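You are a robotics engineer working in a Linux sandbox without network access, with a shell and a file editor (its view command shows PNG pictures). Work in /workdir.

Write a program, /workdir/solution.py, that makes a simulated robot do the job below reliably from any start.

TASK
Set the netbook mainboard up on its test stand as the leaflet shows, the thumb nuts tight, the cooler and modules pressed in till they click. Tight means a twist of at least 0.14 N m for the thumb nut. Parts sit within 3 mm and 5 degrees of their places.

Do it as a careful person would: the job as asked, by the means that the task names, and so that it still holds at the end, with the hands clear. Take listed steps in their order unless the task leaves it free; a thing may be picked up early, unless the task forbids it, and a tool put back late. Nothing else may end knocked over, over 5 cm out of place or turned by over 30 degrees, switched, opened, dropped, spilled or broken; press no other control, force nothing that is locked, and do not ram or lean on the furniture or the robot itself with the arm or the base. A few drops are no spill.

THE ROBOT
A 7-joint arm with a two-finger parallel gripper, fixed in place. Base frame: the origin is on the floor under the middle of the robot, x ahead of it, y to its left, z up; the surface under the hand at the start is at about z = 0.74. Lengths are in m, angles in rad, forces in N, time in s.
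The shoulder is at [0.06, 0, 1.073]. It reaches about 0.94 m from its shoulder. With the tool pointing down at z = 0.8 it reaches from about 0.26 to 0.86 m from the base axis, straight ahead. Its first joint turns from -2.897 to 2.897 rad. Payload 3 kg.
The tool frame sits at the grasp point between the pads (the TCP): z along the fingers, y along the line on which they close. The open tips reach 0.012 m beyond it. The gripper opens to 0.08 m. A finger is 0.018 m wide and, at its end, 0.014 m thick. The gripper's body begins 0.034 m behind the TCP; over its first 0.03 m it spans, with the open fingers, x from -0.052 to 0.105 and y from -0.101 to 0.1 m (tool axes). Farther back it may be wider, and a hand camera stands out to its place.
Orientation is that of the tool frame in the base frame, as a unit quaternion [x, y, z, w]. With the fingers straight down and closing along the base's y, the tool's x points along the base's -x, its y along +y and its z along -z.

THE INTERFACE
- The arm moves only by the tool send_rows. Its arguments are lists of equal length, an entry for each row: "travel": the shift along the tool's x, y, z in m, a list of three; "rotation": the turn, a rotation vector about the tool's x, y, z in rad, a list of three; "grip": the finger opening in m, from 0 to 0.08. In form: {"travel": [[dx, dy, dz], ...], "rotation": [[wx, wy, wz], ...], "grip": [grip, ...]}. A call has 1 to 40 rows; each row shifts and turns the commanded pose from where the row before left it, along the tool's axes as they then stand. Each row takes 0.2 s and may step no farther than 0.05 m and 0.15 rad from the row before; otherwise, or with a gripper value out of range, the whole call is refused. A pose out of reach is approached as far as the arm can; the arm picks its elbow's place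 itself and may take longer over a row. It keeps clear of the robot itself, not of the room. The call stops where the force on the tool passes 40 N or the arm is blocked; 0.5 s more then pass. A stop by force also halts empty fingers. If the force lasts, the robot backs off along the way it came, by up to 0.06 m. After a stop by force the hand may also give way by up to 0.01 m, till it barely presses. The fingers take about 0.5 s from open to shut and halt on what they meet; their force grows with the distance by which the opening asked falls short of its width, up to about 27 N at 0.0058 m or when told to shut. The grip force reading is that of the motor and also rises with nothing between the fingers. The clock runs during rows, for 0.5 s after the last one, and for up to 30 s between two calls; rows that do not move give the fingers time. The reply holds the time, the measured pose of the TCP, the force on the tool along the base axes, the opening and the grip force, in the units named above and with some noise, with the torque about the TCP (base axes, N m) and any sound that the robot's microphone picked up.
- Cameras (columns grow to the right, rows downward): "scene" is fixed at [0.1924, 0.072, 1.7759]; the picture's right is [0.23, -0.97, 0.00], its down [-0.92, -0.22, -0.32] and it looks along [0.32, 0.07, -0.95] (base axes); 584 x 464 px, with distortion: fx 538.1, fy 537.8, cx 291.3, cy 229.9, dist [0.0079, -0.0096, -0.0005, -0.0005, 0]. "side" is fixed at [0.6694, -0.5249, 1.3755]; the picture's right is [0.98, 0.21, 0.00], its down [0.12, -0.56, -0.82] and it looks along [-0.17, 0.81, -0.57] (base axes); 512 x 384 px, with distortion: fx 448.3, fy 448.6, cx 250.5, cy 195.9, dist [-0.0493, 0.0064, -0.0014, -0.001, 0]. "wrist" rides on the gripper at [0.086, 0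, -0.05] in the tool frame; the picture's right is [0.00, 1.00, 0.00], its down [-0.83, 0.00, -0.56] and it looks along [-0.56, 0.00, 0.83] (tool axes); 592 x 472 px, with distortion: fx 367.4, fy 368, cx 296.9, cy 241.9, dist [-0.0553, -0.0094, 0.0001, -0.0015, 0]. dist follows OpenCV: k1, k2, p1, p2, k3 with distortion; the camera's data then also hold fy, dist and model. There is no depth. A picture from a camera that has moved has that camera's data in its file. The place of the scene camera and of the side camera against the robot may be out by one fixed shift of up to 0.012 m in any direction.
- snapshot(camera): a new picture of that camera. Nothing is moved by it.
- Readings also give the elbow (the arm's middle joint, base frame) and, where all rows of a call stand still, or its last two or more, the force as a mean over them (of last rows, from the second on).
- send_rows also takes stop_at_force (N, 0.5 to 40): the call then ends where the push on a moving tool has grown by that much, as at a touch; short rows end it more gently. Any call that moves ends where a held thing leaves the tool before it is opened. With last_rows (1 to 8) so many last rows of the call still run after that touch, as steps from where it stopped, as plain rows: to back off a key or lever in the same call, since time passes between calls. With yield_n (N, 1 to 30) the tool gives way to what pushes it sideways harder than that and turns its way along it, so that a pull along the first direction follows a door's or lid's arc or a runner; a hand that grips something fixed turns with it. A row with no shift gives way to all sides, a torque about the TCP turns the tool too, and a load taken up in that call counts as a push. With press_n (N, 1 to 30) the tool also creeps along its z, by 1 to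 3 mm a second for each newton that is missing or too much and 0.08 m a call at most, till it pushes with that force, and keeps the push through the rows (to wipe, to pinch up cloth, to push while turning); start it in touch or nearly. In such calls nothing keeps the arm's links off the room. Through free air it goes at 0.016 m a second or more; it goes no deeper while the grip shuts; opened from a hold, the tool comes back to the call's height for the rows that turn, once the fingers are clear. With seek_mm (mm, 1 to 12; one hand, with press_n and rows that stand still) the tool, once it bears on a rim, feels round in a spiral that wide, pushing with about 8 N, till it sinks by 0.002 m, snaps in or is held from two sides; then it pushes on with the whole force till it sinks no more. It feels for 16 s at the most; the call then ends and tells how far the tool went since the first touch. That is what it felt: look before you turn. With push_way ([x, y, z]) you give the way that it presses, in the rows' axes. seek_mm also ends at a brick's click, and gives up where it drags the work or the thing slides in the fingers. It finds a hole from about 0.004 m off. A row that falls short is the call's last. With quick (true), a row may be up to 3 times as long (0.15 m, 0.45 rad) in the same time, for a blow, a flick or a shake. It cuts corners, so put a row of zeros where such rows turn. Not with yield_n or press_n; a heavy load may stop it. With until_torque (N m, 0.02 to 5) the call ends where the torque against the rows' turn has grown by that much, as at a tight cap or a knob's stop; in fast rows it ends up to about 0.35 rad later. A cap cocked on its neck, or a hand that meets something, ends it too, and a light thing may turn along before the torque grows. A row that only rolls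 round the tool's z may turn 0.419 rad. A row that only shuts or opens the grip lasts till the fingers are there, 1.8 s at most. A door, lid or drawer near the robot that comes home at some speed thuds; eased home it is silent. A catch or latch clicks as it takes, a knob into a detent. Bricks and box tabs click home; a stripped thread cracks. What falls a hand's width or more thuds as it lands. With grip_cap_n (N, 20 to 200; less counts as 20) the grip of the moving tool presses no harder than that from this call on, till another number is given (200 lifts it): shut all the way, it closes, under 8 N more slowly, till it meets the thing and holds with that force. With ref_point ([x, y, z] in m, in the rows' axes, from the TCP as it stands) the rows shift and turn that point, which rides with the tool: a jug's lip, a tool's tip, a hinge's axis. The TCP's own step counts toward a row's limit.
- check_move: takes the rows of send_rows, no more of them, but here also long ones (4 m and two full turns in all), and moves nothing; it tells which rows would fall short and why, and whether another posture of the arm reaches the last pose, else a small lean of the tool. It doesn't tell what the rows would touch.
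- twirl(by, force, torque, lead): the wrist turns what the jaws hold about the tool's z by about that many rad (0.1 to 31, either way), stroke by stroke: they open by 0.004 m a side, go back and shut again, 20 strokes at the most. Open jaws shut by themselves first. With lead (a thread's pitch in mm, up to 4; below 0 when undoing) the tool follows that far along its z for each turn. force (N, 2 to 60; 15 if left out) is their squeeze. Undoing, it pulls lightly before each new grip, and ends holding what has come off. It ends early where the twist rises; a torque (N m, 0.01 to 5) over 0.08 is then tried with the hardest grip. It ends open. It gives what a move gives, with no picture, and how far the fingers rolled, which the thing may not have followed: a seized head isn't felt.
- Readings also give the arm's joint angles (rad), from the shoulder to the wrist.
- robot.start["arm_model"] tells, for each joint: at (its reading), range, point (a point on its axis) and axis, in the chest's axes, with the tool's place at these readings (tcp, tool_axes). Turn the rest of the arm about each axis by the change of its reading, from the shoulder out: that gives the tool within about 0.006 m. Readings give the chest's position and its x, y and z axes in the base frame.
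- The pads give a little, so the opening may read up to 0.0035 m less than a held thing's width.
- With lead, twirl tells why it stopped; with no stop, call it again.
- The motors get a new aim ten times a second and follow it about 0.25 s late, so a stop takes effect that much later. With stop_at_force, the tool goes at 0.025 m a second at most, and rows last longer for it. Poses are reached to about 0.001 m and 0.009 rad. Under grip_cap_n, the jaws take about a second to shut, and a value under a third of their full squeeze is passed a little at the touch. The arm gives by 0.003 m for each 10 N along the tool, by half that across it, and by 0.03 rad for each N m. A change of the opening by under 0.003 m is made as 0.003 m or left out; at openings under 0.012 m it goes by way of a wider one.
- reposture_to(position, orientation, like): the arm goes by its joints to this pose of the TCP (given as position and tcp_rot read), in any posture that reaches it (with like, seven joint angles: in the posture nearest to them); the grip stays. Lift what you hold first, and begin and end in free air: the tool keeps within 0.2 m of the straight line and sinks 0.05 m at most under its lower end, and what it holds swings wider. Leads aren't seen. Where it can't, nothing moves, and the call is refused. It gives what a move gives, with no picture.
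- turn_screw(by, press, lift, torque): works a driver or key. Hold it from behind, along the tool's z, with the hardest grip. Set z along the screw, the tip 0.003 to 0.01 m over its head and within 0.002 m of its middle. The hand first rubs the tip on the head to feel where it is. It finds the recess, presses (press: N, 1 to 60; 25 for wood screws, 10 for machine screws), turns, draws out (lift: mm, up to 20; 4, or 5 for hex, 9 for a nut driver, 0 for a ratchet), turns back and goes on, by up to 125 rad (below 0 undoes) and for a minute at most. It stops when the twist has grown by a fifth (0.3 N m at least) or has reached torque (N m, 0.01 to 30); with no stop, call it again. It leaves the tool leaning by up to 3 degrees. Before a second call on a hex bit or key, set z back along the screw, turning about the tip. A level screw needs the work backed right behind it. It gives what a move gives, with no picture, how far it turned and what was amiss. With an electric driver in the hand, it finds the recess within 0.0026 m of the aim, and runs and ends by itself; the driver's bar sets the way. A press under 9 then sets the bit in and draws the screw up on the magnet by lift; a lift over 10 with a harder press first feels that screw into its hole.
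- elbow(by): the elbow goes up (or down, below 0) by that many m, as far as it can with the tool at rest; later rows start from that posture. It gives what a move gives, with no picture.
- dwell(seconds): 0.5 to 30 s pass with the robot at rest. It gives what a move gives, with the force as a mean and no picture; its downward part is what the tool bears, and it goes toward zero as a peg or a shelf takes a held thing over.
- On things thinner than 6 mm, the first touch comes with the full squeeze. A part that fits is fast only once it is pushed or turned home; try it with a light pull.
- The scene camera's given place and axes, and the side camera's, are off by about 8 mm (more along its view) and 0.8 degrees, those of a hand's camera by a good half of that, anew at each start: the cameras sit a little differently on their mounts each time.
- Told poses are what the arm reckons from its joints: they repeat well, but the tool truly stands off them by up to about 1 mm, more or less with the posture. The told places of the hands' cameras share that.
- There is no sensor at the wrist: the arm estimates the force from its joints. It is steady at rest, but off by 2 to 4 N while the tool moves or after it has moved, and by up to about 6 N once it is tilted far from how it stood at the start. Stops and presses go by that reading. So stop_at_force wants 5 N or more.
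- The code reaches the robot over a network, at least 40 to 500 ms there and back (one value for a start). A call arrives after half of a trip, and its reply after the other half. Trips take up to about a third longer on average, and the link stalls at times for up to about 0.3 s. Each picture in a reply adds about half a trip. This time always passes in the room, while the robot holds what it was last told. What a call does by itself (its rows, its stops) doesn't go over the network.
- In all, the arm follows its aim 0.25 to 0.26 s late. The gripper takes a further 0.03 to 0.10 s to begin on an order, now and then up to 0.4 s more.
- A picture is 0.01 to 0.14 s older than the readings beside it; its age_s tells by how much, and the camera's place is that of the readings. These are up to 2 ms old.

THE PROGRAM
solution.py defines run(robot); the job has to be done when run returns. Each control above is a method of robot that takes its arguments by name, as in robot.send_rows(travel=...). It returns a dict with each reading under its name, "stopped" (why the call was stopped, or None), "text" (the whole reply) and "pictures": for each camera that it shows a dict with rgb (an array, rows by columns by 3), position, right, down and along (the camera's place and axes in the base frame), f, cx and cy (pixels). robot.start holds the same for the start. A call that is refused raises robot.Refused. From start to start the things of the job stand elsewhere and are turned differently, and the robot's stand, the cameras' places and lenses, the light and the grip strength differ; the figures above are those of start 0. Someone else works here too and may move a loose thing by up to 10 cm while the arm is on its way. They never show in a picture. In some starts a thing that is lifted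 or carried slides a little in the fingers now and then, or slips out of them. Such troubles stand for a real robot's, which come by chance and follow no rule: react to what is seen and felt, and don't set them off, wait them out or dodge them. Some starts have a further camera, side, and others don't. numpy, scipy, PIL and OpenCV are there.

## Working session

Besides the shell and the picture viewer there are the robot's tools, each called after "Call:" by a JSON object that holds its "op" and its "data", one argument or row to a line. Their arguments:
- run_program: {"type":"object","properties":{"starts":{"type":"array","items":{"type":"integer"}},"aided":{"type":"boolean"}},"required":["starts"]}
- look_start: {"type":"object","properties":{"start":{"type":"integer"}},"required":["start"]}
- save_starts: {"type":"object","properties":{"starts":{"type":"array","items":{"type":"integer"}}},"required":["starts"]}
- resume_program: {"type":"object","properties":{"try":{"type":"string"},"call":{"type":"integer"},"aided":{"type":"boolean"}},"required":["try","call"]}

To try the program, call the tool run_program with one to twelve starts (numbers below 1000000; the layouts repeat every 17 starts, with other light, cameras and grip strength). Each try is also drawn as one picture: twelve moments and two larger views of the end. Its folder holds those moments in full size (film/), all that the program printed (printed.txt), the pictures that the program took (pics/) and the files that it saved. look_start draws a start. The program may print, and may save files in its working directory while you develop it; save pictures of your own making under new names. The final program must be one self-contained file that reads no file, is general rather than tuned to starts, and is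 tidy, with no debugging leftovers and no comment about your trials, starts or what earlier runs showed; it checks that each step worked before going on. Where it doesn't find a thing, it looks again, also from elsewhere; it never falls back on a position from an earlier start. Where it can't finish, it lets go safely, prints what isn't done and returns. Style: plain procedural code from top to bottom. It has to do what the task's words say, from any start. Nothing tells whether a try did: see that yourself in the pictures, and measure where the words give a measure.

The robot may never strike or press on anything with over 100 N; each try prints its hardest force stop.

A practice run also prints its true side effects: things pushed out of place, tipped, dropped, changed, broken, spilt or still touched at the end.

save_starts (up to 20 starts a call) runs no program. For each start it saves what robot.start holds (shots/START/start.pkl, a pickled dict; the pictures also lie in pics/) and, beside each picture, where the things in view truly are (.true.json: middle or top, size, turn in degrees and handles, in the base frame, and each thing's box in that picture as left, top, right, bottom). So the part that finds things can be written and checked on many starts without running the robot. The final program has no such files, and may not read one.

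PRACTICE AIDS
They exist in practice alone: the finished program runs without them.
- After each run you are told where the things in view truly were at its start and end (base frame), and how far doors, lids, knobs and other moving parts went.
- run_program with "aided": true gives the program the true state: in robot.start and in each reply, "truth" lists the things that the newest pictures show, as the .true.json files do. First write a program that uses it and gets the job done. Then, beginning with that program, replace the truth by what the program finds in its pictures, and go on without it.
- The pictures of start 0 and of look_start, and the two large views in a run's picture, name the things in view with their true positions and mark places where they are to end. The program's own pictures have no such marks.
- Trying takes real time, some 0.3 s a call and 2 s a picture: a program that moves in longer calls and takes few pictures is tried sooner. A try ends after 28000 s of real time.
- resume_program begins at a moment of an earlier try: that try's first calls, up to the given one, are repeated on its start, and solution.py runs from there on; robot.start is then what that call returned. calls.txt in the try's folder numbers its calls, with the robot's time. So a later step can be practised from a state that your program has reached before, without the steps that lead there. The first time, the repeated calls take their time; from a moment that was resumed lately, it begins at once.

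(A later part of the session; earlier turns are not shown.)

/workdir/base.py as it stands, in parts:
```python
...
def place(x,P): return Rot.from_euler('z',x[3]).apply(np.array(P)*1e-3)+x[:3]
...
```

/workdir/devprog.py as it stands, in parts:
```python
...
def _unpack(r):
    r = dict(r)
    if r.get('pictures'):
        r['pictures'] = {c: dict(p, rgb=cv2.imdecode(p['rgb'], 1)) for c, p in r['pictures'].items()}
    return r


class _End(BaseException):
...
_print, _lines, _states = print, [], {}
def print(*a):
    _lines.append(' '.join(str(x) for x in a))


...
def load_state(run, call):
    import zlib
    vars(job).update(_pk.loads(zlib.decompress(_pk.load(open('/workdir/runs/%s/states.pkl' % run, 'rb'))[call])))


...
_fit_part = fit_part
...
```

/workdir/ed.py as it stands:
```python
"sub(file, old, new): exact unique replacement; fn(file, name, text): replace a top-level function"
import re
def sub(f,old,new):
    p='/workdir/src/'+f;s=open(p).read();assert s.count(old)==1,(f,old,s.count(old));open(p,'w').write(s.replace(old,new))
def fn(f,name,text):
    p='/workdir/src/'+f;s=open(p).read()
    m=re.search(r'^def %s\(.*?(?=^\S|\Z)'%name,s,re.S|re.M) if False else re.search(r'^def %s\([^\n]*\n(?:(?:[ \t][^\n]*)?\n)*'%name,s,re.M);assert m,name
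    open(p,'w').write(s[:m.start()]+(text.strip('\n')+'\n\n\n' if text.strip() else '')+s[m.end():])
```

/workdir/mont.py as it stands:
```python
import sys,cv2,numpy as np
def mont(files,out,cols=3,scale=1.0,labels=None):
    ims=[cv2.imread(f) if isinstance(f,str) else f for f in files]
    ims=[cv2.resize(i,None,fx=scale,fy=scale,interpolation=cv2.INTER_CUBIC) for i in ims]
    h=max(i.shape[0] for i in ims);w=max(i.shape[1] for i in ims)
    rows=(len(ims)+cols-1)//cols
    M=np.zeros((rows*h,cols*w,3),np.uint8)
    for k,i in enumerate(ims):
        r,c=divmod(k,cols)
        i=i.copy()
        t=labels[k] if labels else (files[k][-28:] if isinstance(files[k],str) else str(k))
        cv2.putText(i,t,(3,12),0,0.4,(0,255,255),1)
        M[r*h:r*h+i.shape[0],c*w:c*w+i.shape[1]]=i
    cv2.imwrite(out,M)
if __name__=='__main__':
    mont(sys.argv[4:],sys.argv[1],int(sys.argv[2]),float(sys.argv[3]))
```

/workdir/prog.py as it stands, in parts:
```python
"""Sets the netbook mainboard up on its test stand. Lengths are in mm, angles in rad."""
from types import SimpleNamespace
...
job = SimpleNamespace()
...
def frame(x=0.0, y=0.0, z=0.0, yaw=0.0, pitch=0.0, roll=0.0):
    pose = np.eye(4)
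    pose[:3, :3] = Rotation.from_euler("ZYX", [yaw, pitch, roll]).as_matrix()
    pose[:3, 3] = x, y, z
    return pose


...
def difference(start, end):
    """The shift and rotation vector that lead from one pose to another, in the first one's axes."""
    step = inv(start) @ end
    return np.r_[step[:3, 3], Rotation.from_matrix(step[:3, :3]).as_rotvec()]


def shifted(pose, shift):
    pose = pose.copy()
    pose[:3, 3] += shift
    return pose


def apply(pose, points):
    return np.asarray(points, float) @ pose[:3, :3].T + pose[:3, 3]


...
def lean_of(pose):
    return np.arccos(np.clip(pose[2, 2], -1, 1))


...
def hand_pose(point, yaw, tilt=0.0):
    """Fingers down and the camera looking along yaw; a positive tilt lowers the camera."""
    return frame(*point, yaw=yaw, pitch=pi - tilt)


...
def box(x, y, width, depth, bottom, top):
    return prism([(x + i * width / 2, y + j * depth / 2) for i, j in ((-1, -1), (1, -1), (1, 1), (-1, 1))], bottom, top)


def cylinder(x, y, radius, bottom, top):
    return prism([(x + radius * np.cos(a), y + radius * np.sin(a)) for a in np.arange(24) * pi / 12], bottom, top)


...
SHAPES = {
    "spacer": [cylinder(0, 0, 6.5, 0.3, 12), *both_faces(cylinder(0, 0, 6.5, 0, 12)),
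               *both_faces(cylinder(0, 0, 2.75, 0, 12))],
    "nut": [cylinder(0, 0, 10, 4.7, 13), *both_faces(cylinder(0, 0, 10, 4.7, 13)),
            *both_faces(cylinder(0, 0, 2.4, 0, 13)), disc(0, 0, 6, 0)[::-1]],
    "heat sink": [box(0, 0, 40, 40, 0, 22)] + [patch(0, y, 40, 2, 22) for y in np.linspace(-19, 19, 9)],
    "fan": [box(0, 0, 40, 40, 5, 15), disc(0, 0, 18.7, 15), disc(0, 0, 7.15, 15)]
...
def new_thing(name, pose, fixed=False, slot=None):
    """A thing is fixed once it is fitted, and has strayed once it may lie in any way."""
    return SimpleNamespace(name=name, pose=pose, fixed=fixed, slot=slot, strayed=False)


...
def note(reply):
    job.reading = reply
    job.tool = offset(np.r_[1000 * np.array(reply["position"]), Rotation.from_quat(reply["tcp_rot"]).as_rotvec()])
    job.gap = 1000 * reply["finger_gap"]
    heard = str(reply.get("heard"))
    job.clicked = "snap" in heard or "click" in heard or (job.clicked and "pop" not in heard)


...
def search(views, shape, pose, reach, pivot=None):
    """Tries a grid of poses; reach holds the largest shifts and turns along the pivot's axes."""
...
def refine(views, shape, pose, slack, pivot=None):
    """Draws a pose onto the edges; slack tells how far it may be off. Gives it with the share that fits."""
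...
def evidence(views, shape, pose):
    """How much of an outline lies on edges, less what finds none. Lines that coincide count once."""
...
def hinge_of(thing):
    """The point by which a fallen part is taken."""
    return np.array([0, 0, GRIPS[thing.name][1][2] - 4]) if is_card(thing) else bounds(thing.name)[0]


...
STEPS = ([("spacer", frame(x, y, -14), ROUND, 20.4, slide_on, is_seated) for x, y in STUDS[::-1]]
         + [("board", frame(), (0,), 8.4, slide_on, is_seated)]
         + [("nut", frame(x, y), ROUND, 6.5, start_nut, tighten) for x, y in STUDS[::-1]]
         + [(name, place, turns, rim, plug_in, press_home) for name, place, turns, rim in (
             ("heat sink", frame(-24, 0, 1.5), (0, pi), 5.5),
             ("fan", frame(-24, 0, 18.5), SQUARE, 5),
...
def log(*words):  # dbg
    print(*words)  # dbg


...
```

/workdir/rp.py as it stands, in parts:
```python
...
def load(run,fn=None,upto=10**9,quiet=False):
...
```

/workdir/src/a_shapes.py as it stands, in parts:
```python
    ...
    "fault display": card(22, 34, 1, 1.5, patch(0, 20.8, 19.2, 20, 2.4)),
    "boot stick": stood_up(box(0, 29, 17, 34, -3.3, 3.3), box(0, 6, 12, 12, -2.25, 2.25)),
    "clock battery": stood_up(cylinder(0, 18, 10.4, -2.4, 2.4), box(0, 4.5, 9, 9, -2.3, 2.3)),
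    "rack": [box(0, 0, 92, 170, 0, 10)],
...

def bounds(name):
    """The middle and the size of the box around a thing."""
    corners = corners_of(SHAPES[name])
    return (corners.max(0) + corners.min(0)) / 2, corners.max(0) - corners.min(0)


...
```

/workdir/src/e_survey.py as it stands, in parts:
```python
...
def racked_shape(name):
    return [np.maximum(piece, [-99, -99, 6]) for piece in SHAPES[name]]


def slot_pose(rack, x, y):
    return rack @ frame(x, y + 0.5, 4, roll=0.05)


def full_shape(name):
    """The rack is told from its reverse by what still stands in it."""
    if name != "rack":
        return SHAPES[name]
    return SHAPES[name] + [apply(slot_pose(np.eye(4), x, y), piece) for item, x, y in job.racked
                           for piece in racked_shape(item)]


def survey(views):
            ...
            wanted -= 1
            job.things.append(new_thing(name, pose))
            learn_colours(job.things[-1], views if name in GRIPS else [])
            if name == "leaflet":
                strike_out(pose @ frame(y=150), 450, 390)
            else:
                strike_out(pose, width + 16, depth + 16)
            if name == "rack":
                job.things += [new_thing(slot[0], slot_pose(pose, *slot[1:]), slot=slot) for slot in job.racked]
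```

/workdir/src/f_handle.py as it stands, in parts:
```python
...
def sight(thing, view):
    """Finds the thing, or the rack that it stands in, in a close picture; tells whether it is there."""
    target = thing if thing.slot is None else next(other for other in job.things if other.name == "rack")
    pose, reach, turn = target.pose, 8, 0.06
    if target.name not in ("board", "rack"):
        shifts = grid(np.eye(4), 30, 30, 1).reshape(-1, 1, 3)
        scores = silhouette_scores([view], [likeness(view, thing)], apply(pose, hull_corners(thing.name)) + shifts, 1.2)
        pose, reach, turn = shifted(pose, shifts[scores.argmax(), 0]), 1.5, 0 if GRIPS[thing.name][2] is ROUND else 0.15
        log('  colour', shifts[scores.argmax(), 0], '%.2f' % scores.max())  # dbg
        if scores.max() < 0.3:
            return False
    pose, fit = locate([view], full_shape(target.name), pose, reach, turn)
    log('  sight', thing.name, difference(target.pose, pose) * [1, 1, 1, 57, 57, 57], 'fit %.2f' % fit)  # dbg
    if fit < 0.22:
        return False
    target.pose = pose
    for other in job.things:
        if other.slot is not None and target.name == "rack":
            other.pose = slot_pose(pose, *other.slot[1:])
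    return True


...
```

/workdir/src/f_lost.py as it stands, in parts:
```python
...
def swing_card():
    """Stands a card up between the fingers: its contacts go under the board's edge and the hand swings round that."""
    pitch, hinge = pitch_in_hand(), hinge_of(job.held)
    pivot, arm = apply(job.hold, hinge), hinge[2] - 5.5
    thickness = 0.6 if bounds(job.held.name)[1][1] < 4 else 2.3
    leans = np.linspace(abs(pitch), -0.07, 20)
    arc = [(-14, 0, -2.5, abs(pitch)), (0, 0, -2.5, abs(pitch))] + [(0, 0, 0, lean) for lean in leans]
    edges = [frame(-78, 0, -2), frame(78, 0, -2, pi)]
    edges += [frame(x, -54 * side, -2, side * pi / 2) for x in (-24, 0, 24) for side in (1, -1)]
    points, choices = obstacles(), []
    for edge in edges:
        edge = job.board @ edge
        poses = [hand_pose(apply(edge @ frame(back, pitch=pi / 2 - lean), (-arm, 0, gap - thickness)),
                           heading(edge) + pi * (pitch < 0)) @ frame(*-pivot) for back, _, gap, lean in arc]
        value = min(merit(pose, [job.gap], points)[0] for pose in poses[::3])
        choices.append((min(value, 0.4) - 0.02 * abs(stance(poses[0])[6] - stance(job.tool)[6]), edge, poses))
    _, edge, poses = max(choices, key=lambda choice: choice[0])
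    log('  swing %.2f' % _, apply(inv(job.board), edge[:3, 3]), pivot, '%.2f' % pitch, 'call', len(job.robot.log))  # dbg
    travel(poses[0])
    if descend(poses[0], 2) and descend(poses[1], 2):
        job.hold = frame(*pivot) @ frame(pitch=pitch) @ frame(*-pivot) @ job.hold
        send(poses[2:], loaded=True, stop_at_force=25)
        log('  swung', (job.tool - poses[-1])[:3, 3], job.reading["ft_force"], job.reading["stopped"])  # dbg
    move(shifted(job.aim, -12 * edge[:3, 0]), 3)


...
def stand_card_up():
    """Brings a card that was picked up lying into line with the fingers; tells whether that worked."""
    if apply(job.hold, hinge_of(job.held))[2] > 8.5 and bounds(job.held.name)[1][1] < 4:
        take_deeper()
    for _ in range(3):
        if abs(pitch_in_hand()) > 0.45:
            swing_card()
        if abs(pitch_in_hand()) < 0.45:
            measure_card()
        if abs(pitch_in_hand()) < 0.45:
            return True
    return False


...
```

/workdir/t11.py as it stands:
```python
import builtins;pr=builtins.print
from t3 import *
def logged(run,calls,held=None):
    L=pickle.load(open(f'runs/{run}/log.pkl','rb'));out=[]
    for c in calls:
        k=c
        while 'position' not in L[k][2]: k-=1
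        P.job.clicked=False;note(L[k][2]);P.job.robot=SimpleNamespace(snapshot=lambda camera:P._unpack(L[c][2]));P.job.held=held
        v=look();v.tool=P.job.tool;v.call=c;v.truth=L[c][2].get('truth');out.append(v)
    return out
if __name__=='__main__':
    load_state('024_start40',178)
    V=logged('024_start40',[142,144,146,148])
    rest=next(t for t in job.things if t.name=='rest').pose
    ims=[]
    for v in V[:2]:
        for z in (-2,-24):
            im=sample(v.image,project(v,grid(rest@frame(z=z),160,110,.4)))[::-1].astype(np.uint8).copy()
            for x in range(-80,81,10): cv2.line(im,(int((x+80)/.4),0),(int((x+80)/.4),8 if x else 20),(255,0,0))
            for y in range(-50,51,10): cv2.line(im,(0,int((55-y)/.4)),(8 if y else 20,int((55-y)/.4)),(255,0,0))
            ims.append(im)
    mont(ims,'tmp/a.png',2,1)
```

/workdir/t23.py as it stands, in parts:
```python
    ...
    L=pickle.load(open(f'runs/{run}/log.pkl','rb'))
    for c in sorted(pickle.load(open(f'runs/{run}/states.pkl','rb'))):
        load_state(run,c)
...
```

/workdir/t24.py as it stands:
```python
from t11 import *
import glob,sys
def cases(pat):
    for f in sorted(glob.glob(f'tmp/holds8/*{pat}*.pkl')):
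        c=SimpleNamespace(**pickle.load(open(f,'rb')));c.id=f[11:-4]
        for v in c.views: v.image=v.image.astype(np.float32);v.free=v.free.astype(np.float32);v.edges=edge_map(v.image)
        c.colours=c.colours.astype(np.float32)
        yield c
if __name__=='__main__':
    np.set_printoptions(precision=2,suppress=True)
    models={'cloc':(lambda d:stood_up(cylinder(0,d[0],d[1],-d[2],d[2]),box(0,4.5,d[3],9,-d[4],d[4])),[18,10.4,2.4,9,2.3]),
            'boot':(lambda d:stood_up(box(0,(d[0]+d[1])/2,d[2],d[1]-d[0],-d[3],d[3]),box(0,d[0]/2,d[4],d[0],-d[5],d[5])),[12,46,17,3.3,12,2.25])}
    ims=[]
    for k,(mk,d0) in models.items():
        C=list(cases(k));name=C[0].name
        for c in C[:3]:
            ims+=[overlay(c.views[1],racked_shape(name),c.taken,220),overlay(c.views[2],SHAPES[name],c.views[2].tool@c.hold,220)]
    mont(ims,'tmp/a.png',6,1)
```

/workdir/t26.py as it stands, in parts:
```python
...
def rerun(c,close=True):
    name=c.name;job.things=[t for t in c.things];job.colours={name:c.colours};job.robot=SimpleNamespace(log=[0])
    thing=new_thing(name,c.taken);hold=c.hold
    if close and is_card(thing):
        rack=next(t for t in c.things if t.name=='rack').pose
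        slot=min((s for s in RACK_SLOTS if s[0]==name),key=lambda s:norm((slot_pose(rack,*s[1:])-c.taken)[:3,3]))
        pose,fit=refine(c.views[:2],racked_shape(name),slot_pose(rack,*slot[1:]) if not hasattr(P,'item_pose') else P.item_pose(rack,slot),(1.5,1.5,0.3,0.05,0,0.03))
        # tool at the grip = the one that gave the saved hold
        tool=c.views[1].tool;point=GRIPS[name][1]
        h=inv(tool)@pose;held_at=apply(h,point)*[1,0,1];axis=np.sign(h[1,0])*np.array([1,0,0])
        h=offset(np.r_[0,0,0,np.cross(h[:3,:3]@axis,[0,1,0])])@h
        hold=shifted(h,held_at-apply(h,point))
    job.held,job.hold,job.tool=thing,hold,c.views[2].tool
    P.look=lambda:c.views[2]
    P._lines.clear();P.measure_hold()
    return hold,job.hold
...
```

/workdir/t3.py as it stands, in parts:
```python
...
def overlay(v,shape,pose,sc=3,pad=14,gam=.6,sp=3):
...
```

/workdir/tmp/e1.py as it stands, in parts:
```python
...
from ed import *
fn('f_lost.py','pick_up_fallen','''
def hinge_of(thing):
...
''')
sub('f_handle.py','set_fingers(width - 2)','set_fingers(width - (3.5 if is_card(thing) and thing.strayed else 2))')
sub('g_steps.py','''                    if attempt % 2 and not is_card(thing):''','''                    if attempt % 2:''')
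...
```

```bash
cd /workdir && python3 - <<'E'
from ed import *
sub('a_shapes.py','''box(0, 29, 17, 34, -3.3, 3.3), box(0, 6, 12, 12, -2.25, 2.25)''','''box(0, 28.9, 16.8, 33.8, -3.6, 3.6), box(0, 6, 12, 12, -2, 2)''')
sub('a_shapes.py','''cylinder(0, 18, 10.4, -2.4, 2.4), box(0, 4.5, 9, 9, -2.3, 2.3)''','''cylinder(0, 18, 10.5, -1.7, 1.7), box(0, 4.6, 9.2, 9.2, -2.1, 2.1)''')
sub('a_shapes.py','''def bounds(name):''','''def is_thin(name):
    """Bare circuit boards, which lean in their slots."""
    return name in ("memory module", "drive card", "radio card", "fault display")


def bounds(name):''')
fn('e_survey.py','slot_pose','''def slot_pose(rack, slot):
    name, x, y = slot
    return rack @ (frame(x, y + 0.5, 4, roll=0.05) if is_thin(name) else frame(x, y + 0.2, 4))''')
sub('e_survey.py','''[apply(slot_pose(np.eye(4), x, y), piece) for item, x, y in job.racked
                           for piece in racked_shape(item)]''','''[apply(slot_pose(np.eye(4), slot), piece) for slot in job.racked
                           for piece in racked_shape(slot[0])]''')
sub('e_survey.py','slot_pose(pose, *slot[1:])','slot_pose(pose, slot)')
sub('f_handle.py','slot_pose(pose, *other.slot[1:])','slot_pose(pose, other.slot)')
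sub('f_lost.py','''thickness = 0.6 if bounds(job.held.name)[1][1] < 4 else 2.3''','''thickness = 0.6 if is_thin(job.held.name) else 2.1''')
sub('f_lost.py','''> 8.5 and bounds(job.held.name)[1][1] < 4:''','''> 8.5 and is_thin(job.held.name):''')
E
sed -i 's/slot_pose(rack,\*s\[1:\])/slot_pose(rack,s)/; s/slot_pose(rack,\*slot\[1:\]) if not hasattr(P,.item_pose.) else P.item_pose(rack,slot)/slot_pose(rack,slot)/' t26.py
./build && V=1 python3 t26.py cloc boot 2>&1 | cut -c1-170
```

```text
52_0848_clock [ 2.1 -0.8  0.1] [ 1.3 -0.1  0.3] pitch -2 near [-0.6 -0.1  0.2 -2.2 -0.6 -0.2] 183 far [-0.2  0.  -1.1] 179  call 0
53_1033_clock [ 0.4 -1.  -3.2] [-0.3 -0.1 -3.9] pitch -3 near [-0.5 -0.5 -0.6 -3.6 -0.4  0. ] 163 far [ 0.8 -1.2 -2. ] 153  call 0
54_0813_clock [1. 0. 0.] [-0.2 -0.1  0.4] pitch -3 near [-0.6 -0.1  0.3  0.3 -1.4  0. ] 152 far [ 0.2 -0.1 -2.6] 150  call 0
63_0899_clock [ 1.6 -1.1 -0.3] [ 1.1 -0.5  0.1] pitch -2 near [ 0.3 -1.   0.4 -3.7 -1.9  0. ] 166 far [ 0.3  0.5 -2.2] 156  call 0
68_0828_clock [ 0.8 -0.1  1. ] [ 0.1 -0.   1.3] pitch -2 near [ 0.4 -0.6  0.4 -1.7 -2.5  0.2] 175 far [ 0.8  0.2 -3.5] 171  call 0
69_1111_clock [ 0.8 -2.  -0.1] [ 0.5 -0.2  0.3] pitch -2 near [ 0.1 -0.4  0.5 -6.1 -1.2 -0.1] 176 far [-0.2  0.6 -0.8] 167  call 0
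70_1070_clock [2.1 0.7 0.2] [1.  0.3 0.9] pitch -3 near [-0.8 -0.3  0.7  0.4 -0.7 -0.1] 178 far [-0.6  0.7 -2.1] 179  call 0
72_0815_clock [ 0.8 -1.2  0.8] [-0.1 -0.4  1. ] pitch -2 near [-0.4 -0.6  0.2 -3.7 -1.2  0.1] 182 far [ 0.3 -0.  -2.5] 172  call 0
74_1024_clock [ 1.3 -1.2 -0.5] [ 0.7 -0.4 -0.3] pitch -2 near [-0.1 -0.1  0.2 -2.6 -1.3  0.1] 155 far [ 0.4 -0.  -2.6] 153  call 0
76_0794_clock [ 2.1  0.  -0.3] [ 1.3  0.  -0. ] pitch -2 near [-0.5 -0.1  0.3 -0.2 -1.1  0.2] 203 far [-0.8  0.5 -0.7] 204  call 0
77_0834_clock [ 0.5 -0.1  0.2] [-0.7 -0.   0.7] pitch -2 near [-0.7  0.1  0.5  0.1 -1.4  0.1] 191 far [-0.6  0.5 -1.7] 191  call 0
78_0921_clock [ 0.2  0.1 -4.1] [-1.5  1.5 -3.7] pitch -3 near [-1.  -0.1  0.3 -4.  -1.9 -0.1] 151 far [-0.3 -0.  -3.1] 146  call 0
79_0896_clock [ 0.1 -0.3 -0.5] [-1.2 -0.2  0.4] pitch -2 near [-0.9  0.1  0.9 -0.1 -0.9 -0.2] 202 far [-5.2  4.3 -1.3] 207  call 0
83_0829_clock [ 0.8 -0.4 -0.1] [-0.7 -0.   0.6] pitch -3 near [-1.4  0.5  0.6  0.3 -0.4 -0.2] 200 far [-0.1  0.2 -2.3] 199  call 0
84_0802_clock [ 1.2 -0.1  0.1] [-0.2 -0.3  0.2] pitch -3 near [-1.5 -0.1  0.1  0.2 -0.   0.1] 200 far [-0.4 -0.2 -1.6] 198  call 0
cloc 15 median [ 0.8 -0.3 -0.1 -0.1 -0.1  0.3] mad [0.6 0.5 0.4 0.9 0.2 0.5]
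52_0801_boot  [  3.8   0.1 -11.1] [  2.7  -0.3 -10.4] pitch -3 near [-0.1 -0.5  0.7 -0.1 -1.5 -0. ] 213 far [-1.4  3.4 -4.2] 217  call 0
53_0991_boot  [1.2 0.4 0.6] [0.2 0.1 0.5] pitch -3 near [-0.5 -0.2 -0.   0.2 -0.8 -0. ] 223 far [ 0.2 -0.3 -1.5] 215  call 0
54_0786_boot  [1.4 0.2 0.4] [0.2 0.  0.7] pitch -4 near [-0.3 -0.2  0.3  0.  -1.4  0.1] 211 far [ 0.4 -0.1 -2.1] 206  call 0
63_0864_boot  [ 0.6 -0.3  0.6] [ 0.4 -0.3  0.3] pitch -3 near [ 0.9 -0.2 -0.3 -0.5 -1.8  0.1] 221 far [ 1.6 -0.6 -2.6] 219  call 0
68_0776_boot  [2.4 0.2 0.3] [ 1.5 -0.4  0.5] pitch -3 near [ 0.2 -0.7  0.2 -0.1 -1.8  0. ] 209 far [-5.7  4.7  0.2] 216  call 0
69_1069_boot  [ 0.8 -0.1  0.1] [ 0.5 -0.9  0.4] pitch -3 near [ 0.7 -0.7  0.3  0.1 -1.5 -0.1] 228 far [-6.4  5.9  1.1] 200  call 0
70_1037_boot  [1.3 0.3 0.9] [ 1.1 -0.1  1.1] pitch -4 near [ 0.2 -0.4  0.2  0.1 -0.8  0. ] 198 far [ 1.3 -0.3 -1.9] 198  call 0
72_0779_boot  [1.3 0.5 0.4] [0.6 0.5 0.9] pitch -3 near [-0.  -0.1  0.4 -0.2 -0.9  0.1] 212 far [ 0.3  0.8 -2.2] 212  call 0
74_0978_boot  [1.  0.1 0.1] [ 0.3 -0.2  0. ] pitch -2 near [ 0.6 -0.2 -0.1  0.2 -2.  -0.1] 203 far [ 0.6 -0.1 -2. ] 203  call 0
76_0767_boot  [0.5 0.3 0.5] [0.  0.3 0.5] pitch -3 near [ 0.4  0.2  0.   0.4 -1.3 -0.1] 226 far [ 0.2  0.1 -1.2] 226  call 0
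77_0796_boot  [1.3 0.3 0.3] [-0.3  0.3  0.5] pitch -3 near [-0.8 -0.1  0.3  0.  -1.4 -0.1] 227 far [-1.5  2.6 -3.9] 223  call 0
78_0880_boot  [ 1.2  0.5 -0.4] [0.1 0.3 0.5] pitch -2 near [ 0.2 -0.1  0.9  0.1 -2.  -0.1] 186 far [-0.1  1.  -1.8] 187  call 0
79_0851_boot  [1.2 0.2 0.4] [0.3 0.1 0.1] pitch -2 near [ 0.6 -0.1 -0.3  0.  -2.3 -0. ] 152 far [ 1.2 -0.6 -2.8] 145  call 0
83_0785_boot  [1.8 0.1 0.1] [0.2 0.5 0.3] pitch -5 near [-1.6  0.2  0.3 -0.2 -0.1  0.2] 228 far [-2.   0.4  0.4] 227  call 0
84_0757_boot  [ 2.9 -0.1  0.1] [ 1.2 -0.2  0.5] pitch -3 near [-1.1 -0.1  0.3 -0.  -1.  -0.1] 189 far [-0.1 -0.3 -1.6] 186  call 0
boot 15 median [1.3 0.2 0.3 0.3 0.  0.5] mad [0.4 0.2 0.3 0.3 0.4 0.2]
```

```bash
cd /workdir && grep -n "^clock" runs/031_start78/out.txt | head -3; sed -n '/^clock battery t/,$p' runs/031_start78/out.txt | cut -c1-190 | head -70
```

```text
221:clock battery t 1923 call 913
239:clock battery t 2059 call 1001
268:clock battery t 2304 call 1115
clock battery t 1923 call 913
  sight clock battery [0.  0.8 0.  0.  0.  0.1] fit 0.55
  grasp tilt 0.0 spin 0.41 open 32 direct True q [0.579, 0.59, -0.234, 1.922, 0.264, 0.618, -0.59]
  close [ 0.1  0.6 -0.1 -0.4  0.   0.2] fit 0.42 0.40
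  gap 20.0 18.8 [0.3 0.  0.2]
  hold near [-1.3 -0.1  0.9 -3.6 -0.2 -0.1] 150 far [-2.2  1.4  0.7] 147  call 921
  lower err [0.3 0.2] end [0.4 0.5 4.5] F [-0.4, -1.9, 0.7] True
  wiggle 22 [-1.6 -0.4 -0.2] [1.1, -1.0, 4.8]
  press -1.2 [-4.2, 1.4, 33.4] False
  height 3.2
  press -2.0 [1.7, -1.3, -0.5] False
  seated [ 0.9  0.5  0.   0.   0.  -0. ] fit 0.15
Trying again: the clock battery is not home.
    place [461.8 488.4 747.1] 0.67
    place [509.8 516.4 750.1] 0.27
    place [483.8 358.4 750.1] 0.22
    place [461.8 488.4 747.1] 0.64
    fit [458.1 491.2 746.6] lean 67 fit 0.41 sil 0.65 [(82, 67), (82, 67), (9, 114), (9, 114)]
clock battery t 2059 call 1001
  rescue lean 67 hand [ 0.   0.  -0.  -1.6] [-8.  -0.   3.5] [-1.  0.  0.] 25.5 value -0.33 call 1001
  down 12.410657714731087 [1.4, -2.8, -0.4]
  gap 20.0 18.9 [-8.2 -0.   4.3]
  swing -1.03 [-24.  54.  -2.] [-8.2  0.   4.3] -1.16 call 1008
  swing -1.00 [-24.  54.  -2.] [-8.2  0.   4.3] -1.16 call 1012
  swing -1.00 [-24.  54.  -2.] [-8.2  0.   4.3] -1.16 call 1016
  set down tilt 0.55 [384.4 591.3 755.3] -0.2 [1.1, -2.3, 3.5]
    place [371.3 600.5 742.1] 0.65
    place [371.3 600.5 742.1] 0.65
    fit [375.3 599.1 742.2] lean 89 fit 0.42 sil 0.70 [(83, 89), (83, 89), (8, 81), (8, 81)]
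  rescue lean 89 hand [ 0.   0.  -0.  -1.6] [-6.   0.   9.3] [-1.  0.  0.] 30.5 value -0.21 call 1041
  down 12.310657714731065 [0.3, -1.0, 2.1]
  gap 20.0 18.4 [-6.4 -0.  10. ]
  swing 0.40 [-78.   0.  -2.] [-6.4 -0.  10. ] 1.56 call 1048
  swung [-0.   0.6  0.5] [-2.2, 1.3, -1.8] None
  faces [(27, array([-5.5,  6.8, -4.5])), (27, array([-5.5,  6.8, -4.5]))] call 1053
  hold near [-0.7  0.1 -2.   2.1  3.4 -0. ] 103 far [ 1.1 -3.4  3.7] 108  call 1057
  lower err [-0.1 -0.1] end [-0.4 -1.1 -1.1] F [0.1, 1.0, 0.3] False
  press -2.6 [-0.1, -0.2, 0.3] False
  height -3.7
  press -0.5 [-4.2, -3.4, 32.4] False
  seated [ 0.3 -0.4  0.   0.   0.  -0. ] fit 0.15
Trying again: the clock battery is not home.
    place [485.8 456.4 781.1] 0.39
    place [509.8 516.4 750.1] 0.27
    place [481.8 360.4 750.1] 0.23
    place [485.8 456.4 781.1] 0.37
    fit [486.7 455.2 775.4] lean 1 fit 0.36 sil 0.59 [(52, 1), (52, 1), (34, 172), (34, 172)]
clock battery t 2304 call 1115
  colour [0. 0. 0.] 0.45
  sight clock battery [ 0.3  0.2  0.  -0.   0.   1.4] fit 0.19
Trying again: the clock battery is not where it was.
    place [484.7 455.2 781.1] 0.4
    place [508.7 515.2 750.1] 0.26
    place [482.7 359.2 750.1] 0.23
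    place [486.7 457.2 781.1] 0.38
    fit [486.7 455.1 775.8] lean 1 fit 0.37 sil 0.61 [(52, 1), (52, 1), (37, 168), (37, 168)]
clock battery t 2361 call 1140
  colour [0. 0. 0.] 0.45
  sight clock battery [-0.1 -0.7 -0.  -0.   0.   2.1] fit 0.20
Trying again: the clock battery is not where it was.
    place [486.7 457.1 781.1] 0.4
    place [510.7 517.1 750.1] 0.26
    place [482.7 361.1 750.1] 0.22
    place [484.7 455.1 781.1] 0.37
    fit [486.4 455.  775.6] lean 2 fit 0.37 sil 0.58 [(53, 2), (53, 2), (34, 177), (34, 177)]
clock battery t 2420 call 1167
  colour [0. 0. 0.] 0.45
  sight clock battery [-0.4 -0.7  0.   0.  -0.   0.8] fit 0.19
Trying again: the clock battery is not where it was.
    place [486.4 457.  781.1] 0.4
```

```bash
cd /workdir && python3 - <<'E'
import pickle,numpy as np
L=pickle.load(open('runs/031_start78/log.pkl','rb'))
for k in range(1057,1095):
    n,kw,r=L[k]
    if 'position' in r: print(k,np.round(np.array(r['position'])*1e3,1),r['ft_force'],round(r['finger_gap']*1e3,1),r.get('heard'),(r['stopped'] or '')[:20],[(t['centre'],t['tilt']) for t in r.get('truth',[]) if 'batt' in t['name']])
    else: print(k,n,[(t['centre'],t['tilt']) for t in r.get('truth',[]) if 'batt' in t['name']])
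E
grep -i "batt" runs/031_start78/*.txt | grep -v out.txt | tail -5 | cut -c1-300; ls runs/031_start78
```

```text
1057 snapshot []
1058 [489.9 452.  807.6] [1.1, -1.8, 0.2] 20.0 None  []
1059 [490.  451.8 806. ] [0.8, -1.9, 1.0] 20.0 None  []
1060 [490.8 452.  805.1] [-0.2, -1.4, -1.1] 20.0 None  []
1061 [490.4 451.9 803.3] [-0.4, -1.4, 1.8] 20.0 None  []
1062 [490.2 451.7 801.2] [-0.8, -1.9, 1.3] 20.0 None  []
1063 [489.9 450.7 793.8] [0.1, 1.0, 0.3] 20.0 None  []
1064 [490.1 450.9 793.8] [-1.1, 0.7, 1.0] 19.6 None  []
1065 [489.9 451.2 793.1] [0.1, 0.4, 1.5] 19.6 None  []
1066 [489.9 451.1 791.2] [-0.1, -0.2, 0.3] 19.6 None  []
1067 [490.  451.  791.2] [-0.3, 0.6, 0.1] 19.6 None  []
1068 [489.9 450.9 791.1] [0.5, -1.1, -0.9] 26.8 None  []
1069 [489.5 450.5 846.6] [2.7, -2.5, -2.4] 26.8 None  []
1070 [489.6 450.6 846.5] [2.8, -2.4, -2.5] 0.0 None  []
1071 [481.7 460.5 832.2] [-0.7, -1.0, -0.8] 0.0 None  []
1072 [481.7 460.5 832.5] [1.4, -2.8, -1.1] 0.0 None  []
1073 [481.8 460.4 832.4] [1.4, -2.7, -1.1] 0.0 None  []
1074 [482.1 460.3 814.1] [0.6, 0.1, -0.4] 0.0 None  []
1075 [482.2 460.4 802.5] [1.3, -1.9, 2.4] 0.0 None  []
1076 [482.6 460.7 802.6] [1.5, -1.6, 3.5] 0.0 None  []
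1077 [483.1 460.9 802.3] [0.9, -3.3, 8.0] 0.0 None  []
1078 [482.9 460.8 802.3] [0.8, -3.7, 10.1] 0.0 None  []
1079 [483.3 460.2 802.4] [0.5, -3.4, 10.5] 0.0 None  []
1080 [482.7 460.3 802.2] [-0.5, -3.1, 12.4] 0.0 None  []
1081 [483.2 460.6 802.2] [-1.9, -2.2, 14.3] 0.0 None  []
1082 [483.2 460.6 802.2] [-2.1, -2.3, 16.0] 0.0 None  []
1083 [483.2 460.8 802.2] [-2.2, -1.9, 18.1] 0.0 None  []
1084 [483.  460.6 802.1] [-2.8, -2.7, 21.7] 0.0 None  []
1085 [483.4 460.5 802.1] [-3.8, -2.2, 24.2] 0.0 None  []
1086 [483.1 459.9 802. ] [-3.8, -3.4, 26.2] 0.0 None  []
1087 [482.9 460.2 802. ] [-4.2, -3.9, 27.4] 0.0 None  []
1088 [482.9 460.1 802. ] [-4.0, -4.0, 29.1] 0.0 None  []
1089 [483.1 460.  802. ] [-4.2, -3.4, 32.4] 0.0 None  []
1090 [483.4 460.  852.5] [-0.7, -0.9, -0.8] 0.0 None  []
1091 snapshot []
1092 [483.2 460.2 851.3] [-0.5, -1.1, -0.5] 4.0 None  []
1093 [483.2 460.2 851.3] [-0.5, -1.1, -0.5] 4.0 None  []
1094 [483.2 460.2 851.3] [-0.6, -1.1, -0.5] 79.6 None  []
runs/031_start78/printed.txt:Trying again: the clock battery is not where it was.
runs/031_start78/printed.txt:Trying again: the clock battery is not where it was.
runs/031_start78/printed.txt:Trying again: the clock battery is not where it was.
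runs/031_start78/printed.txt:Not finished: the clock battery would not go on. Still to be fitted: clock battery.
runs/031_start78/printed.txt:Not finished: the clock battery would not go on. Still to be fitted: clock battery.
calls.txt
film
film.png
log.pkl
out.txt
pics
printed.txt
solution.py
states.pkl
```

```bash
cd /workdir && cat pv.py; python3 pv.py 031_start78 1053,1057 
```

```text
"pv.py RUN call[,call..] [x0 y0 x1 y1 scale]: logged pictures -> tmp/a.png"
import pickle,sys,cv2,numpy as np
from mont import mont
def pics(run,calls):
    L=pickle.load(open(f'runs/{run}/log.pkl','rb'))
    return [cv2.imdecode(list(L[c][2]['pictures'].values())[0]['rgb'],1)[...,::-1] for c in calls]
if __name__=='__main__':
    calls=[int(c) for c in sys.argv[2].split(',')]
    ims=pics(sys.argv[1],calls);sc=1
    if len(sys.argv)>3:
        x0,y0,x1,y1=map(int,sys.argv[3:7]);sc=float(sys.argv[7]);ims=[i[y0:y1,x0:x1] for i in ims]
    ims=[(255*(i/255)**.7).astype(np.uint8) for i in ims]
    mont(ims,'tmp/a.png',min(len(ims),max(1,int(1400/(ims[0].shape[1]*sc)))),sc,[str(c) for c in calls])
```

View /workdir/tmp/a.png

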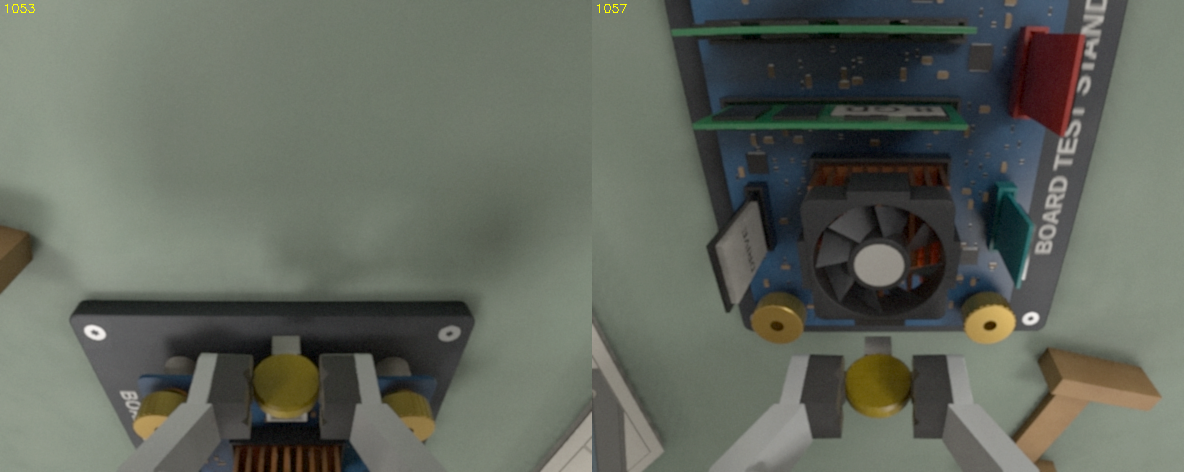

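```bash
cd /workdir && cat t22.py | head -50; cat > rep.py <<'E'
"rep.py: replay(run, checkpoint, hook_name, nth) -> runs the current code on logged replies until the hook function is entered"
from t11 import *
class Got(BaseException): pass
class Rep:
    Refused=RuntimeError
    def __init__(s,L,n): s.L,s.log=L,[0]*(n+1)
    def __getattr__(s,name):
        def call(**kw):
            n=len(s.log)
            while n<len(s.L) and s.L[n][0]!=name and name=='snapshot':
                P.note(s.L[n][2]);n+=1;s.log.append(0)
            if n>=len(s.L): raise P._End()
            if s.L[n][0]!=name: return next(s.L[k][2] for k in range(n-1,0,-1) if 'position' in s.L[k][2])
            s.log.append(0);return P._unpack(s.L[n][2])
        return call
def replay(run,c,hook=None,nth=1,attempts=1):
    L=pickle.load(open(f'runs/{run}/log.pkl','rb'));load_state(run,c);job.robot=Rep(L,c);P._lines.clear()
    name,place,turns,*way=STEPS[job.done];P.ATTEMPTS=attempts;count=[0];got=[]
    if hook:
        old=getattr(P,hook)
        def h(*a):
            count[0]+=1
            if count[0]==nth: got.extend(a);raise Got()
            return old(*a)
        setattr(P,hook,h)
    try: P._fit_part(name,[job.board@place@frame(yaw=t) for t in turns],*way)
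    except (Got,P._End,Lost) as e: pass
    finally:
        if hook: setattr(P,hook,old)
    return got
def checkpoints(run): return sorted(pickle.load(open(f'runs/{run}/states.pkl','rb')))
E
python3 - <<'E'
from rep import *
pr(checkpoints('031_start78')[-14:],checkpoints('031_start82')[-14:])
replay('031_start78',[c for c in checkpoints('031_start78') if c<1000][-1],'plug_in')
pr('\n'.join(l[:170] for l in P._lines[:22]))
E
```

```text
from t11 import *
import re,time
P.log=pr
S=sorted(pickle.load(open('runs/030_start54/states.pkl','rb')))
load_state('030_start54',S[-1])
ims=[]
for name,call,pv,pitch in (('memory module',71,(-.1,0,5.6),-1),('drive card',377,(.6,0,4.5),1),('radio card',521,(.5,0,5.8),1)):
    th=new_thing(name,np.eye(4));v=logged('030_start54',[call],th)[0]
    for turn in (pi/2,-pi/2):
        h=inv(hand_pose(hinge_of(th),turn));h=shifted(h,pv)
        job.held,job.hold=th,h;job.robot.log=[0]
        t=time.time();measure_card()
        p=job.tool@job.hold
        pr(name,'yaw %.0f lean %.0f'%(np.degrees(heading(p)),np.degrees(lean_of(p))),apply(p,bounds(name)[0]),[(t['centre'],t['yaw'],t['tilt']) for t in v.truth if t['name'][:5]==name[:5]][-1],'%.1fs'%(time.time()-t))
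    ims.append(overlay(v,SHAPES[name],p,400))
mont(ims,'tmp/a.png',3,1)
[843, 869, 912, 977, 1091, 1117, 1142, 1169, 1194, 1221, 1246, 1273, 1298, 1325] [702, 734, 762, 770, 843, 869, 896, 921, 948, 973, 998, 1023, 1048, 1075]
    place [461.8 488.4 747.1] 0.67
    place [509.8 516.4 750.1] 0.27
    place [483.8 358.4 750.1] 0.22
    place [461.8 488.4 747.1] 0.64
    fit [458.1 491.2 746.8] lean 68 fit 0.42 sil 0.65 [(84, 68), (84, 68), (11, 112), (9, 112)]
clock battery t 2059 call 1001
  rescue lean 68 hand [ 0.   0.  -0.  -1.6] [-8.   0.   3.4] [-1.  0.  0.] 25.5 value -0.38 call 1001
  down 12.410657714731087 [1.4, -2.8, -0.4]
  gap 20.0 18.9 [-8.2 -0.   4.2]
  swing -1.04 [-24.  54.  -2.] [-8.2 -0.   4.2] -1.18 call 1008
  swing -1.01 [-24.  54.  -2.] [-8.2 -0.   4.2] -1.18 call 1012
  swing -1.01 [-24.  54.  -2.] [-8.2 -0.   4.2] -1.18 call 1016
  set down tilt 0.55 [384.4 591.3 755.3] 0.1 [1.1, -2.3, 3.5]
    place [371.4 600.5 742.1] 0.65
    place [371.4 600.5 742.1] 0.65
    fit [375.1 598.9 742.7] lean 89 fit 0.43 sil 0.71 [(88, 89), (88, 89), (7, 84), (7, 84)]
  rescue lean 89 hand [-0.  -0.   0.   1.5] [-6.   0.   8.8] [1. 0. 0.] 30.5 value -0.19 call 1041
  down 12.310657714731065 [0.3, -1.0, 2.1]
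  gap 20.0 18.4 [-6.3 -0.   9.5]
  swing 0.40 [-78.   0.  -2.] [-6.3  0.   9.5] 1.57 call 1048
  swung [-0.2  0.7  1. ] [-2.2, 1.3, -1.8] None
  faces [(20, array([-0. ,  2.2,  8.3])), (20, array([-0. ,  2.2,  8.3]))] call 1053
```

```bash
cd /workdir && cat > t27.py <<'E'
from rep import *
replay('031_start78',977,'measure_card')
h=job.hold;name=job.held.name;ims=[]
for v in logged('031_start78',[1053,1057],job.held):
    t=v.tool
    for q in (t@h,refine([v],SHAPES[name],t@h,(1,.4,2,.005,.05,.01),t)[0],refine([v],SHAPES[name],search([v],SHAPES[name],t@h,(3,1,3,.2,.2,0),t),(1,.4,2,.05,.05,.01),t)[0]):
        pr(difference(t,q@inv(h))*[1,1,1,57,57,57],evidence([v],SHAPES[name],q));ims.append(overlay(v,SHAPES[name],q,300,25))
mont(ims,'tmp/a.png',3,1)
E
python3 t27.py
```

```text
[ 0.  0.  0. -0. -0.  0.] 16.86749574743589
[-0.  -0.   0.1  0.1 -0.  -0.1] 16.963506909926892
[-2.6  0.2  1.   3.1  3.6 -0.1] 22.356533574688385
[0. 0. 0. 0. 0. 0.] 5.552102513453284
[ 0.4 -0.3 -0.4  0.   1.7 -0.1] 9.755082741657887
[-2.6  0.9  3.   7.8  2.4 -0.1] 17.51811203631022
```

View /workdir/tmp/a.png

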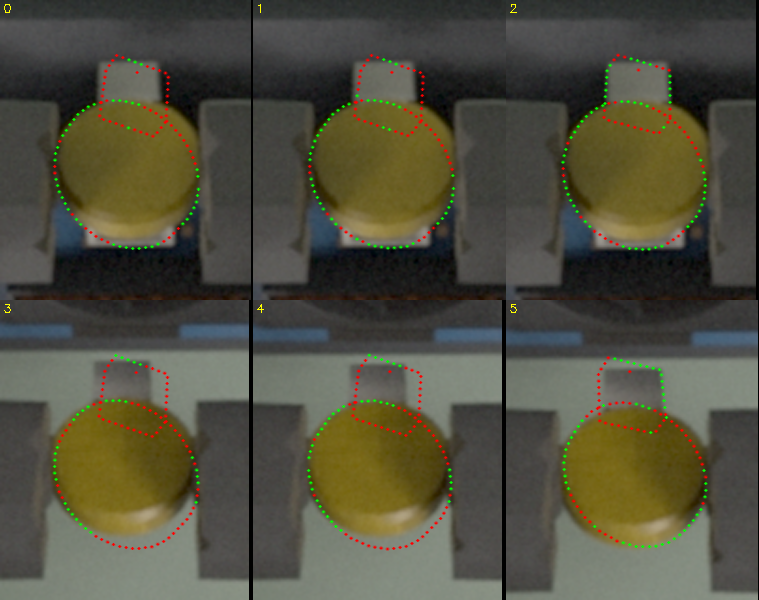

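```bash
cd /workdir && cat > t27.py <<'E'
from rep import *
load_state('031_start78',977);name='clock battery';th=new_thing(name,np.eye(4));job.held=th
h=shifted(inv(hand_pose(hinge_of(th),pi/2)),(-6.4,0,10));ims=[]
for v in logged('031_start78',[1053,1057],job.held):
    t=v.tool
    for q in (t@h,refine([v],SHAPES[name],t@h,(1,.4,2,.005,.05,.01),t)[0],refine([v],SHAPES[name],search([v],SHAPES[name],shifted(t@h,3*t[:3,2]),(8,0,8,0,.5,0),t),(1,.4,2,.005,.05,.01),t)[0],refine([v],SHAPES[name],search([v],SHAPES[name],t@h,(4,0,4,.1,.4,0),t),(1,.4,2,.05,.05,.01),t)[0]):
        pr(difference(t,q@inv(h))*[1,1,1,57,57,57],evidence([v],SHAPES[name],q));ims.append(overlay(v,SHAPES[name],q,300,25))
mont(ims,'tmp/a.png',4,1)
E
python3 t27.py
```

```text
[ 0.  0.  0. -0. -0.  0.] 23.895665810913414
[ 1.4  0.   0.2  0.2 -2.9 -0. ] 29.339783929843783
[-0.7 -0.   3.9  0.  -6.6 -0.1] 29.077110672987327
[ 3.1  0.4 -0.4  1.3 -4.7 -0. ] 28.786667817222856
[ 0.  0.  0.  0.  0. -0.] 14.189715179385228
[-0.  -0.6  1.5  0.2 -2.6  0.2] 33.71675176069719
[ 1.3 -0.6  1.   0.2 -3.9  0.2] 33.22271947274863
[-0.5 -0.2  1.8  2.3 -2.2  0.3] 36.806087921107256
```

View /workdir/tmp/a.png

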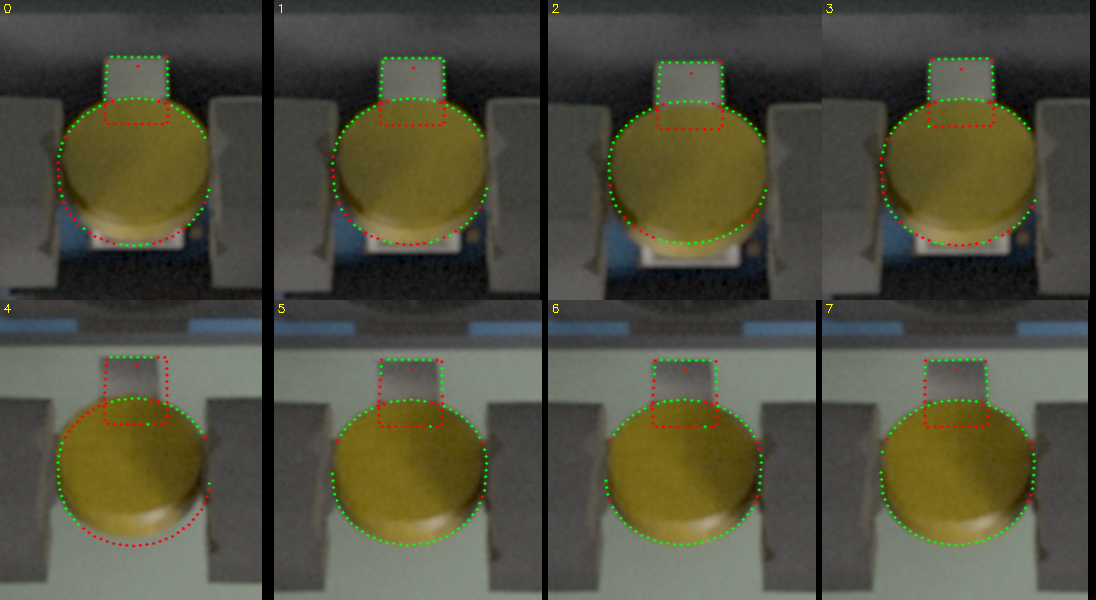

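```bash
cd /workdir && cat > t28.py <<'E'
from t26 import *
import re
KEY={'heat sink':'heat sink','memory module':'memory','nut':'nut','board':'mainboard'}
def truth_of(c):
    mid=bounds(c.name)[0];p=apply(c.views[2].tool@c.hold,mid)
    T=[t for t in c.truth or [] if KEY.get(c.name,c.name) in t['name']]
    if not T: return None
    t=min(T,key=lambda t:norm(1e3*np.array(t['centre'])-p))
    d=c.views[2].tool[:3,:3].T@(1e3*np.array(t['centre'])-p)
    return (d,t['tilt']) if norm(d)<25 else None
if __name__=='__main__':
  for pat in sys.argv[1:]:
    n=0
    for c in cases(pat):
        t=truth_of(c);h0,h1=rerun(c,False);n+=1
        mid=bounds(c.name)[0];est=apply(h1,mid)-apply(c.hold,mid)
        if 'SLID' in P._lines[-1] or (t and (norm(t[0])>2.2 or t[1]>5)):
            pr(c.id[:12],'true',t and t[0],t and t[1],'est',est,'lean %.0f'%np.degrees(lean_of(c.views[2].tool@h1)),re.sub(r' +',' ',P._lines[-1][7:-7]))
    pr(pat,n)
E
(python3 t28.py spac nut heat > tmp/o1.txt & python3 t28.py fan memo driv radi faul boot cloc > tmp/o2.txt; wait); cat tmp/o1.txt tmp/o2.txt | cut -c1-190
```

```text
72_0057_spac true [-0.1  2.1  0.6] 0 est [-0.1 -0.1 -0.1] lean 1 near [-0.3 -0.1 -0.1 0. 1.2 0. ] 128 far [-0.1 -0.2 1.4] 129 
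72_0076_spac true [0.9 2.4 0.6] 1 est [ 0.2  0.1 -0.7] lean 1 near [ 0. 0.1 -0.7 -0. 1.2 -0. ] 125 far [ 0.4 -1. 1.7] 124 
spac 63
70_0267_nut true [-0.4 -0.6  2.2] 1 est [ 0.6 -0.1  0.4] lean 1 near [ 0.4 -0.1 0.4 0. 0.9 0. ] 176 far [-0.2 1.1 -1.4] 176 
72_0256_nut true [-1.1  1.6  1.3] 0 est [-0.1 -0.3  0.2] lean 0 near [-0. -0.3 0.2 0. -0.3 -0. ] 190 far [-0.4 0.4 -0.5] 190 
79_0302_nut true [-2.2  1.1  1.6] 0 est [-0.4 -0.6  0.1] lean 0 near [-0.3 -0.6 0.1 -0.1 -0.4 -0.1] 203 far [-0.4 0.1 -0.5] 203 
nut 61
70_0647_heat true [-0.4  1.3  1. ] 0 est [ 7.5 -0.2 -4.7] lean 15 near [-0.6 0. -0.3 -0. 0.6 0.3] 472 far [ 4.9 -4.1 14.6] 486 SLID
72_0582_heat true [2.2 0.5 0.9] 1 est [ 0.1  0.2 -0.1] lean 1 near [-0.1 0.2 -0.1 0.2 1. -0. ] 479 far [-0.1 -0.1 1.1] 478 
79_0624_heat true [-0.2  0.7  0.8] 0 est [-0.3  0.2  1.4] lean 10 near [-0.2 0.3 -0.6 -0. 0.3 -0.1] 622 far [-2.1 1.6 9.5] 660 SLID
heat 15
70_0853_fan true [-0.2  0.4  7.3] 0 est [-0.8  0.   6.2] lean 2 near [ 1.9 -0. 0.3 0.2 -0.5 -0.3] 188 far [-0.5 6.2 -1.6] 252 SLID
fan 16
79_0687_memo true [-1.9 -0.   1.1] 0 est [-0.4 -0.5 -0.4] lean 1 near [-0.2 -0.5 -0.4 0.3 -1.3 0.5] 516 far [-0. -0.5 -1.6] 517 
memo 30
54_0685_driv true [ 1.6  0.  -4. ] 3 est [ 0.5  0.2 -4.3] lean 2 near [-2.3 -0.2 0.4 -0.1 -4.5 0.4] 232 far [ 1. -4.3 -2. ] 276 SLID
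76_0682_driv true [ 2.   0.9 -0.6] 3 est [-0.1  0.3 -0.5] lean 1 near [ 0.1 0.3 -0.5 -0.1 -0.9 -0.5] 263 far [ 0.8 -3.7 -1.9] 242 
driv 15
70_0967_radi true [2.2 0.3 0.1] 0 est [ 2.2 -0.8 -0.9] lean 0 near [ 2.3 -0.7 -0.9 0. -0.3 0.1] 50 far [ 4.9 -2.5 -1.6] 41 
radi 15
faul 14
boot 15
cloc 15
```

```bash
cd /workdir
cat > t29.py <<'E'
from t28 import *
ims=[]
for c in cases('heat'):
    if c.id[:2] in ('70','79','72'):
        v=c.views[2];h0,h1=rerun(c,False)
        ims+=[overlay(v,SHAPES['heat sink'],v.tool@c.hold,330,20),overlay(v,SHAPES['heat sink'][:1],v.tool@h1,330,20)]
mont(ims[::2]+ims[1::2],'tmp/a.png',3,1)
E
python3 t29.py
```

```text
(no output)
```

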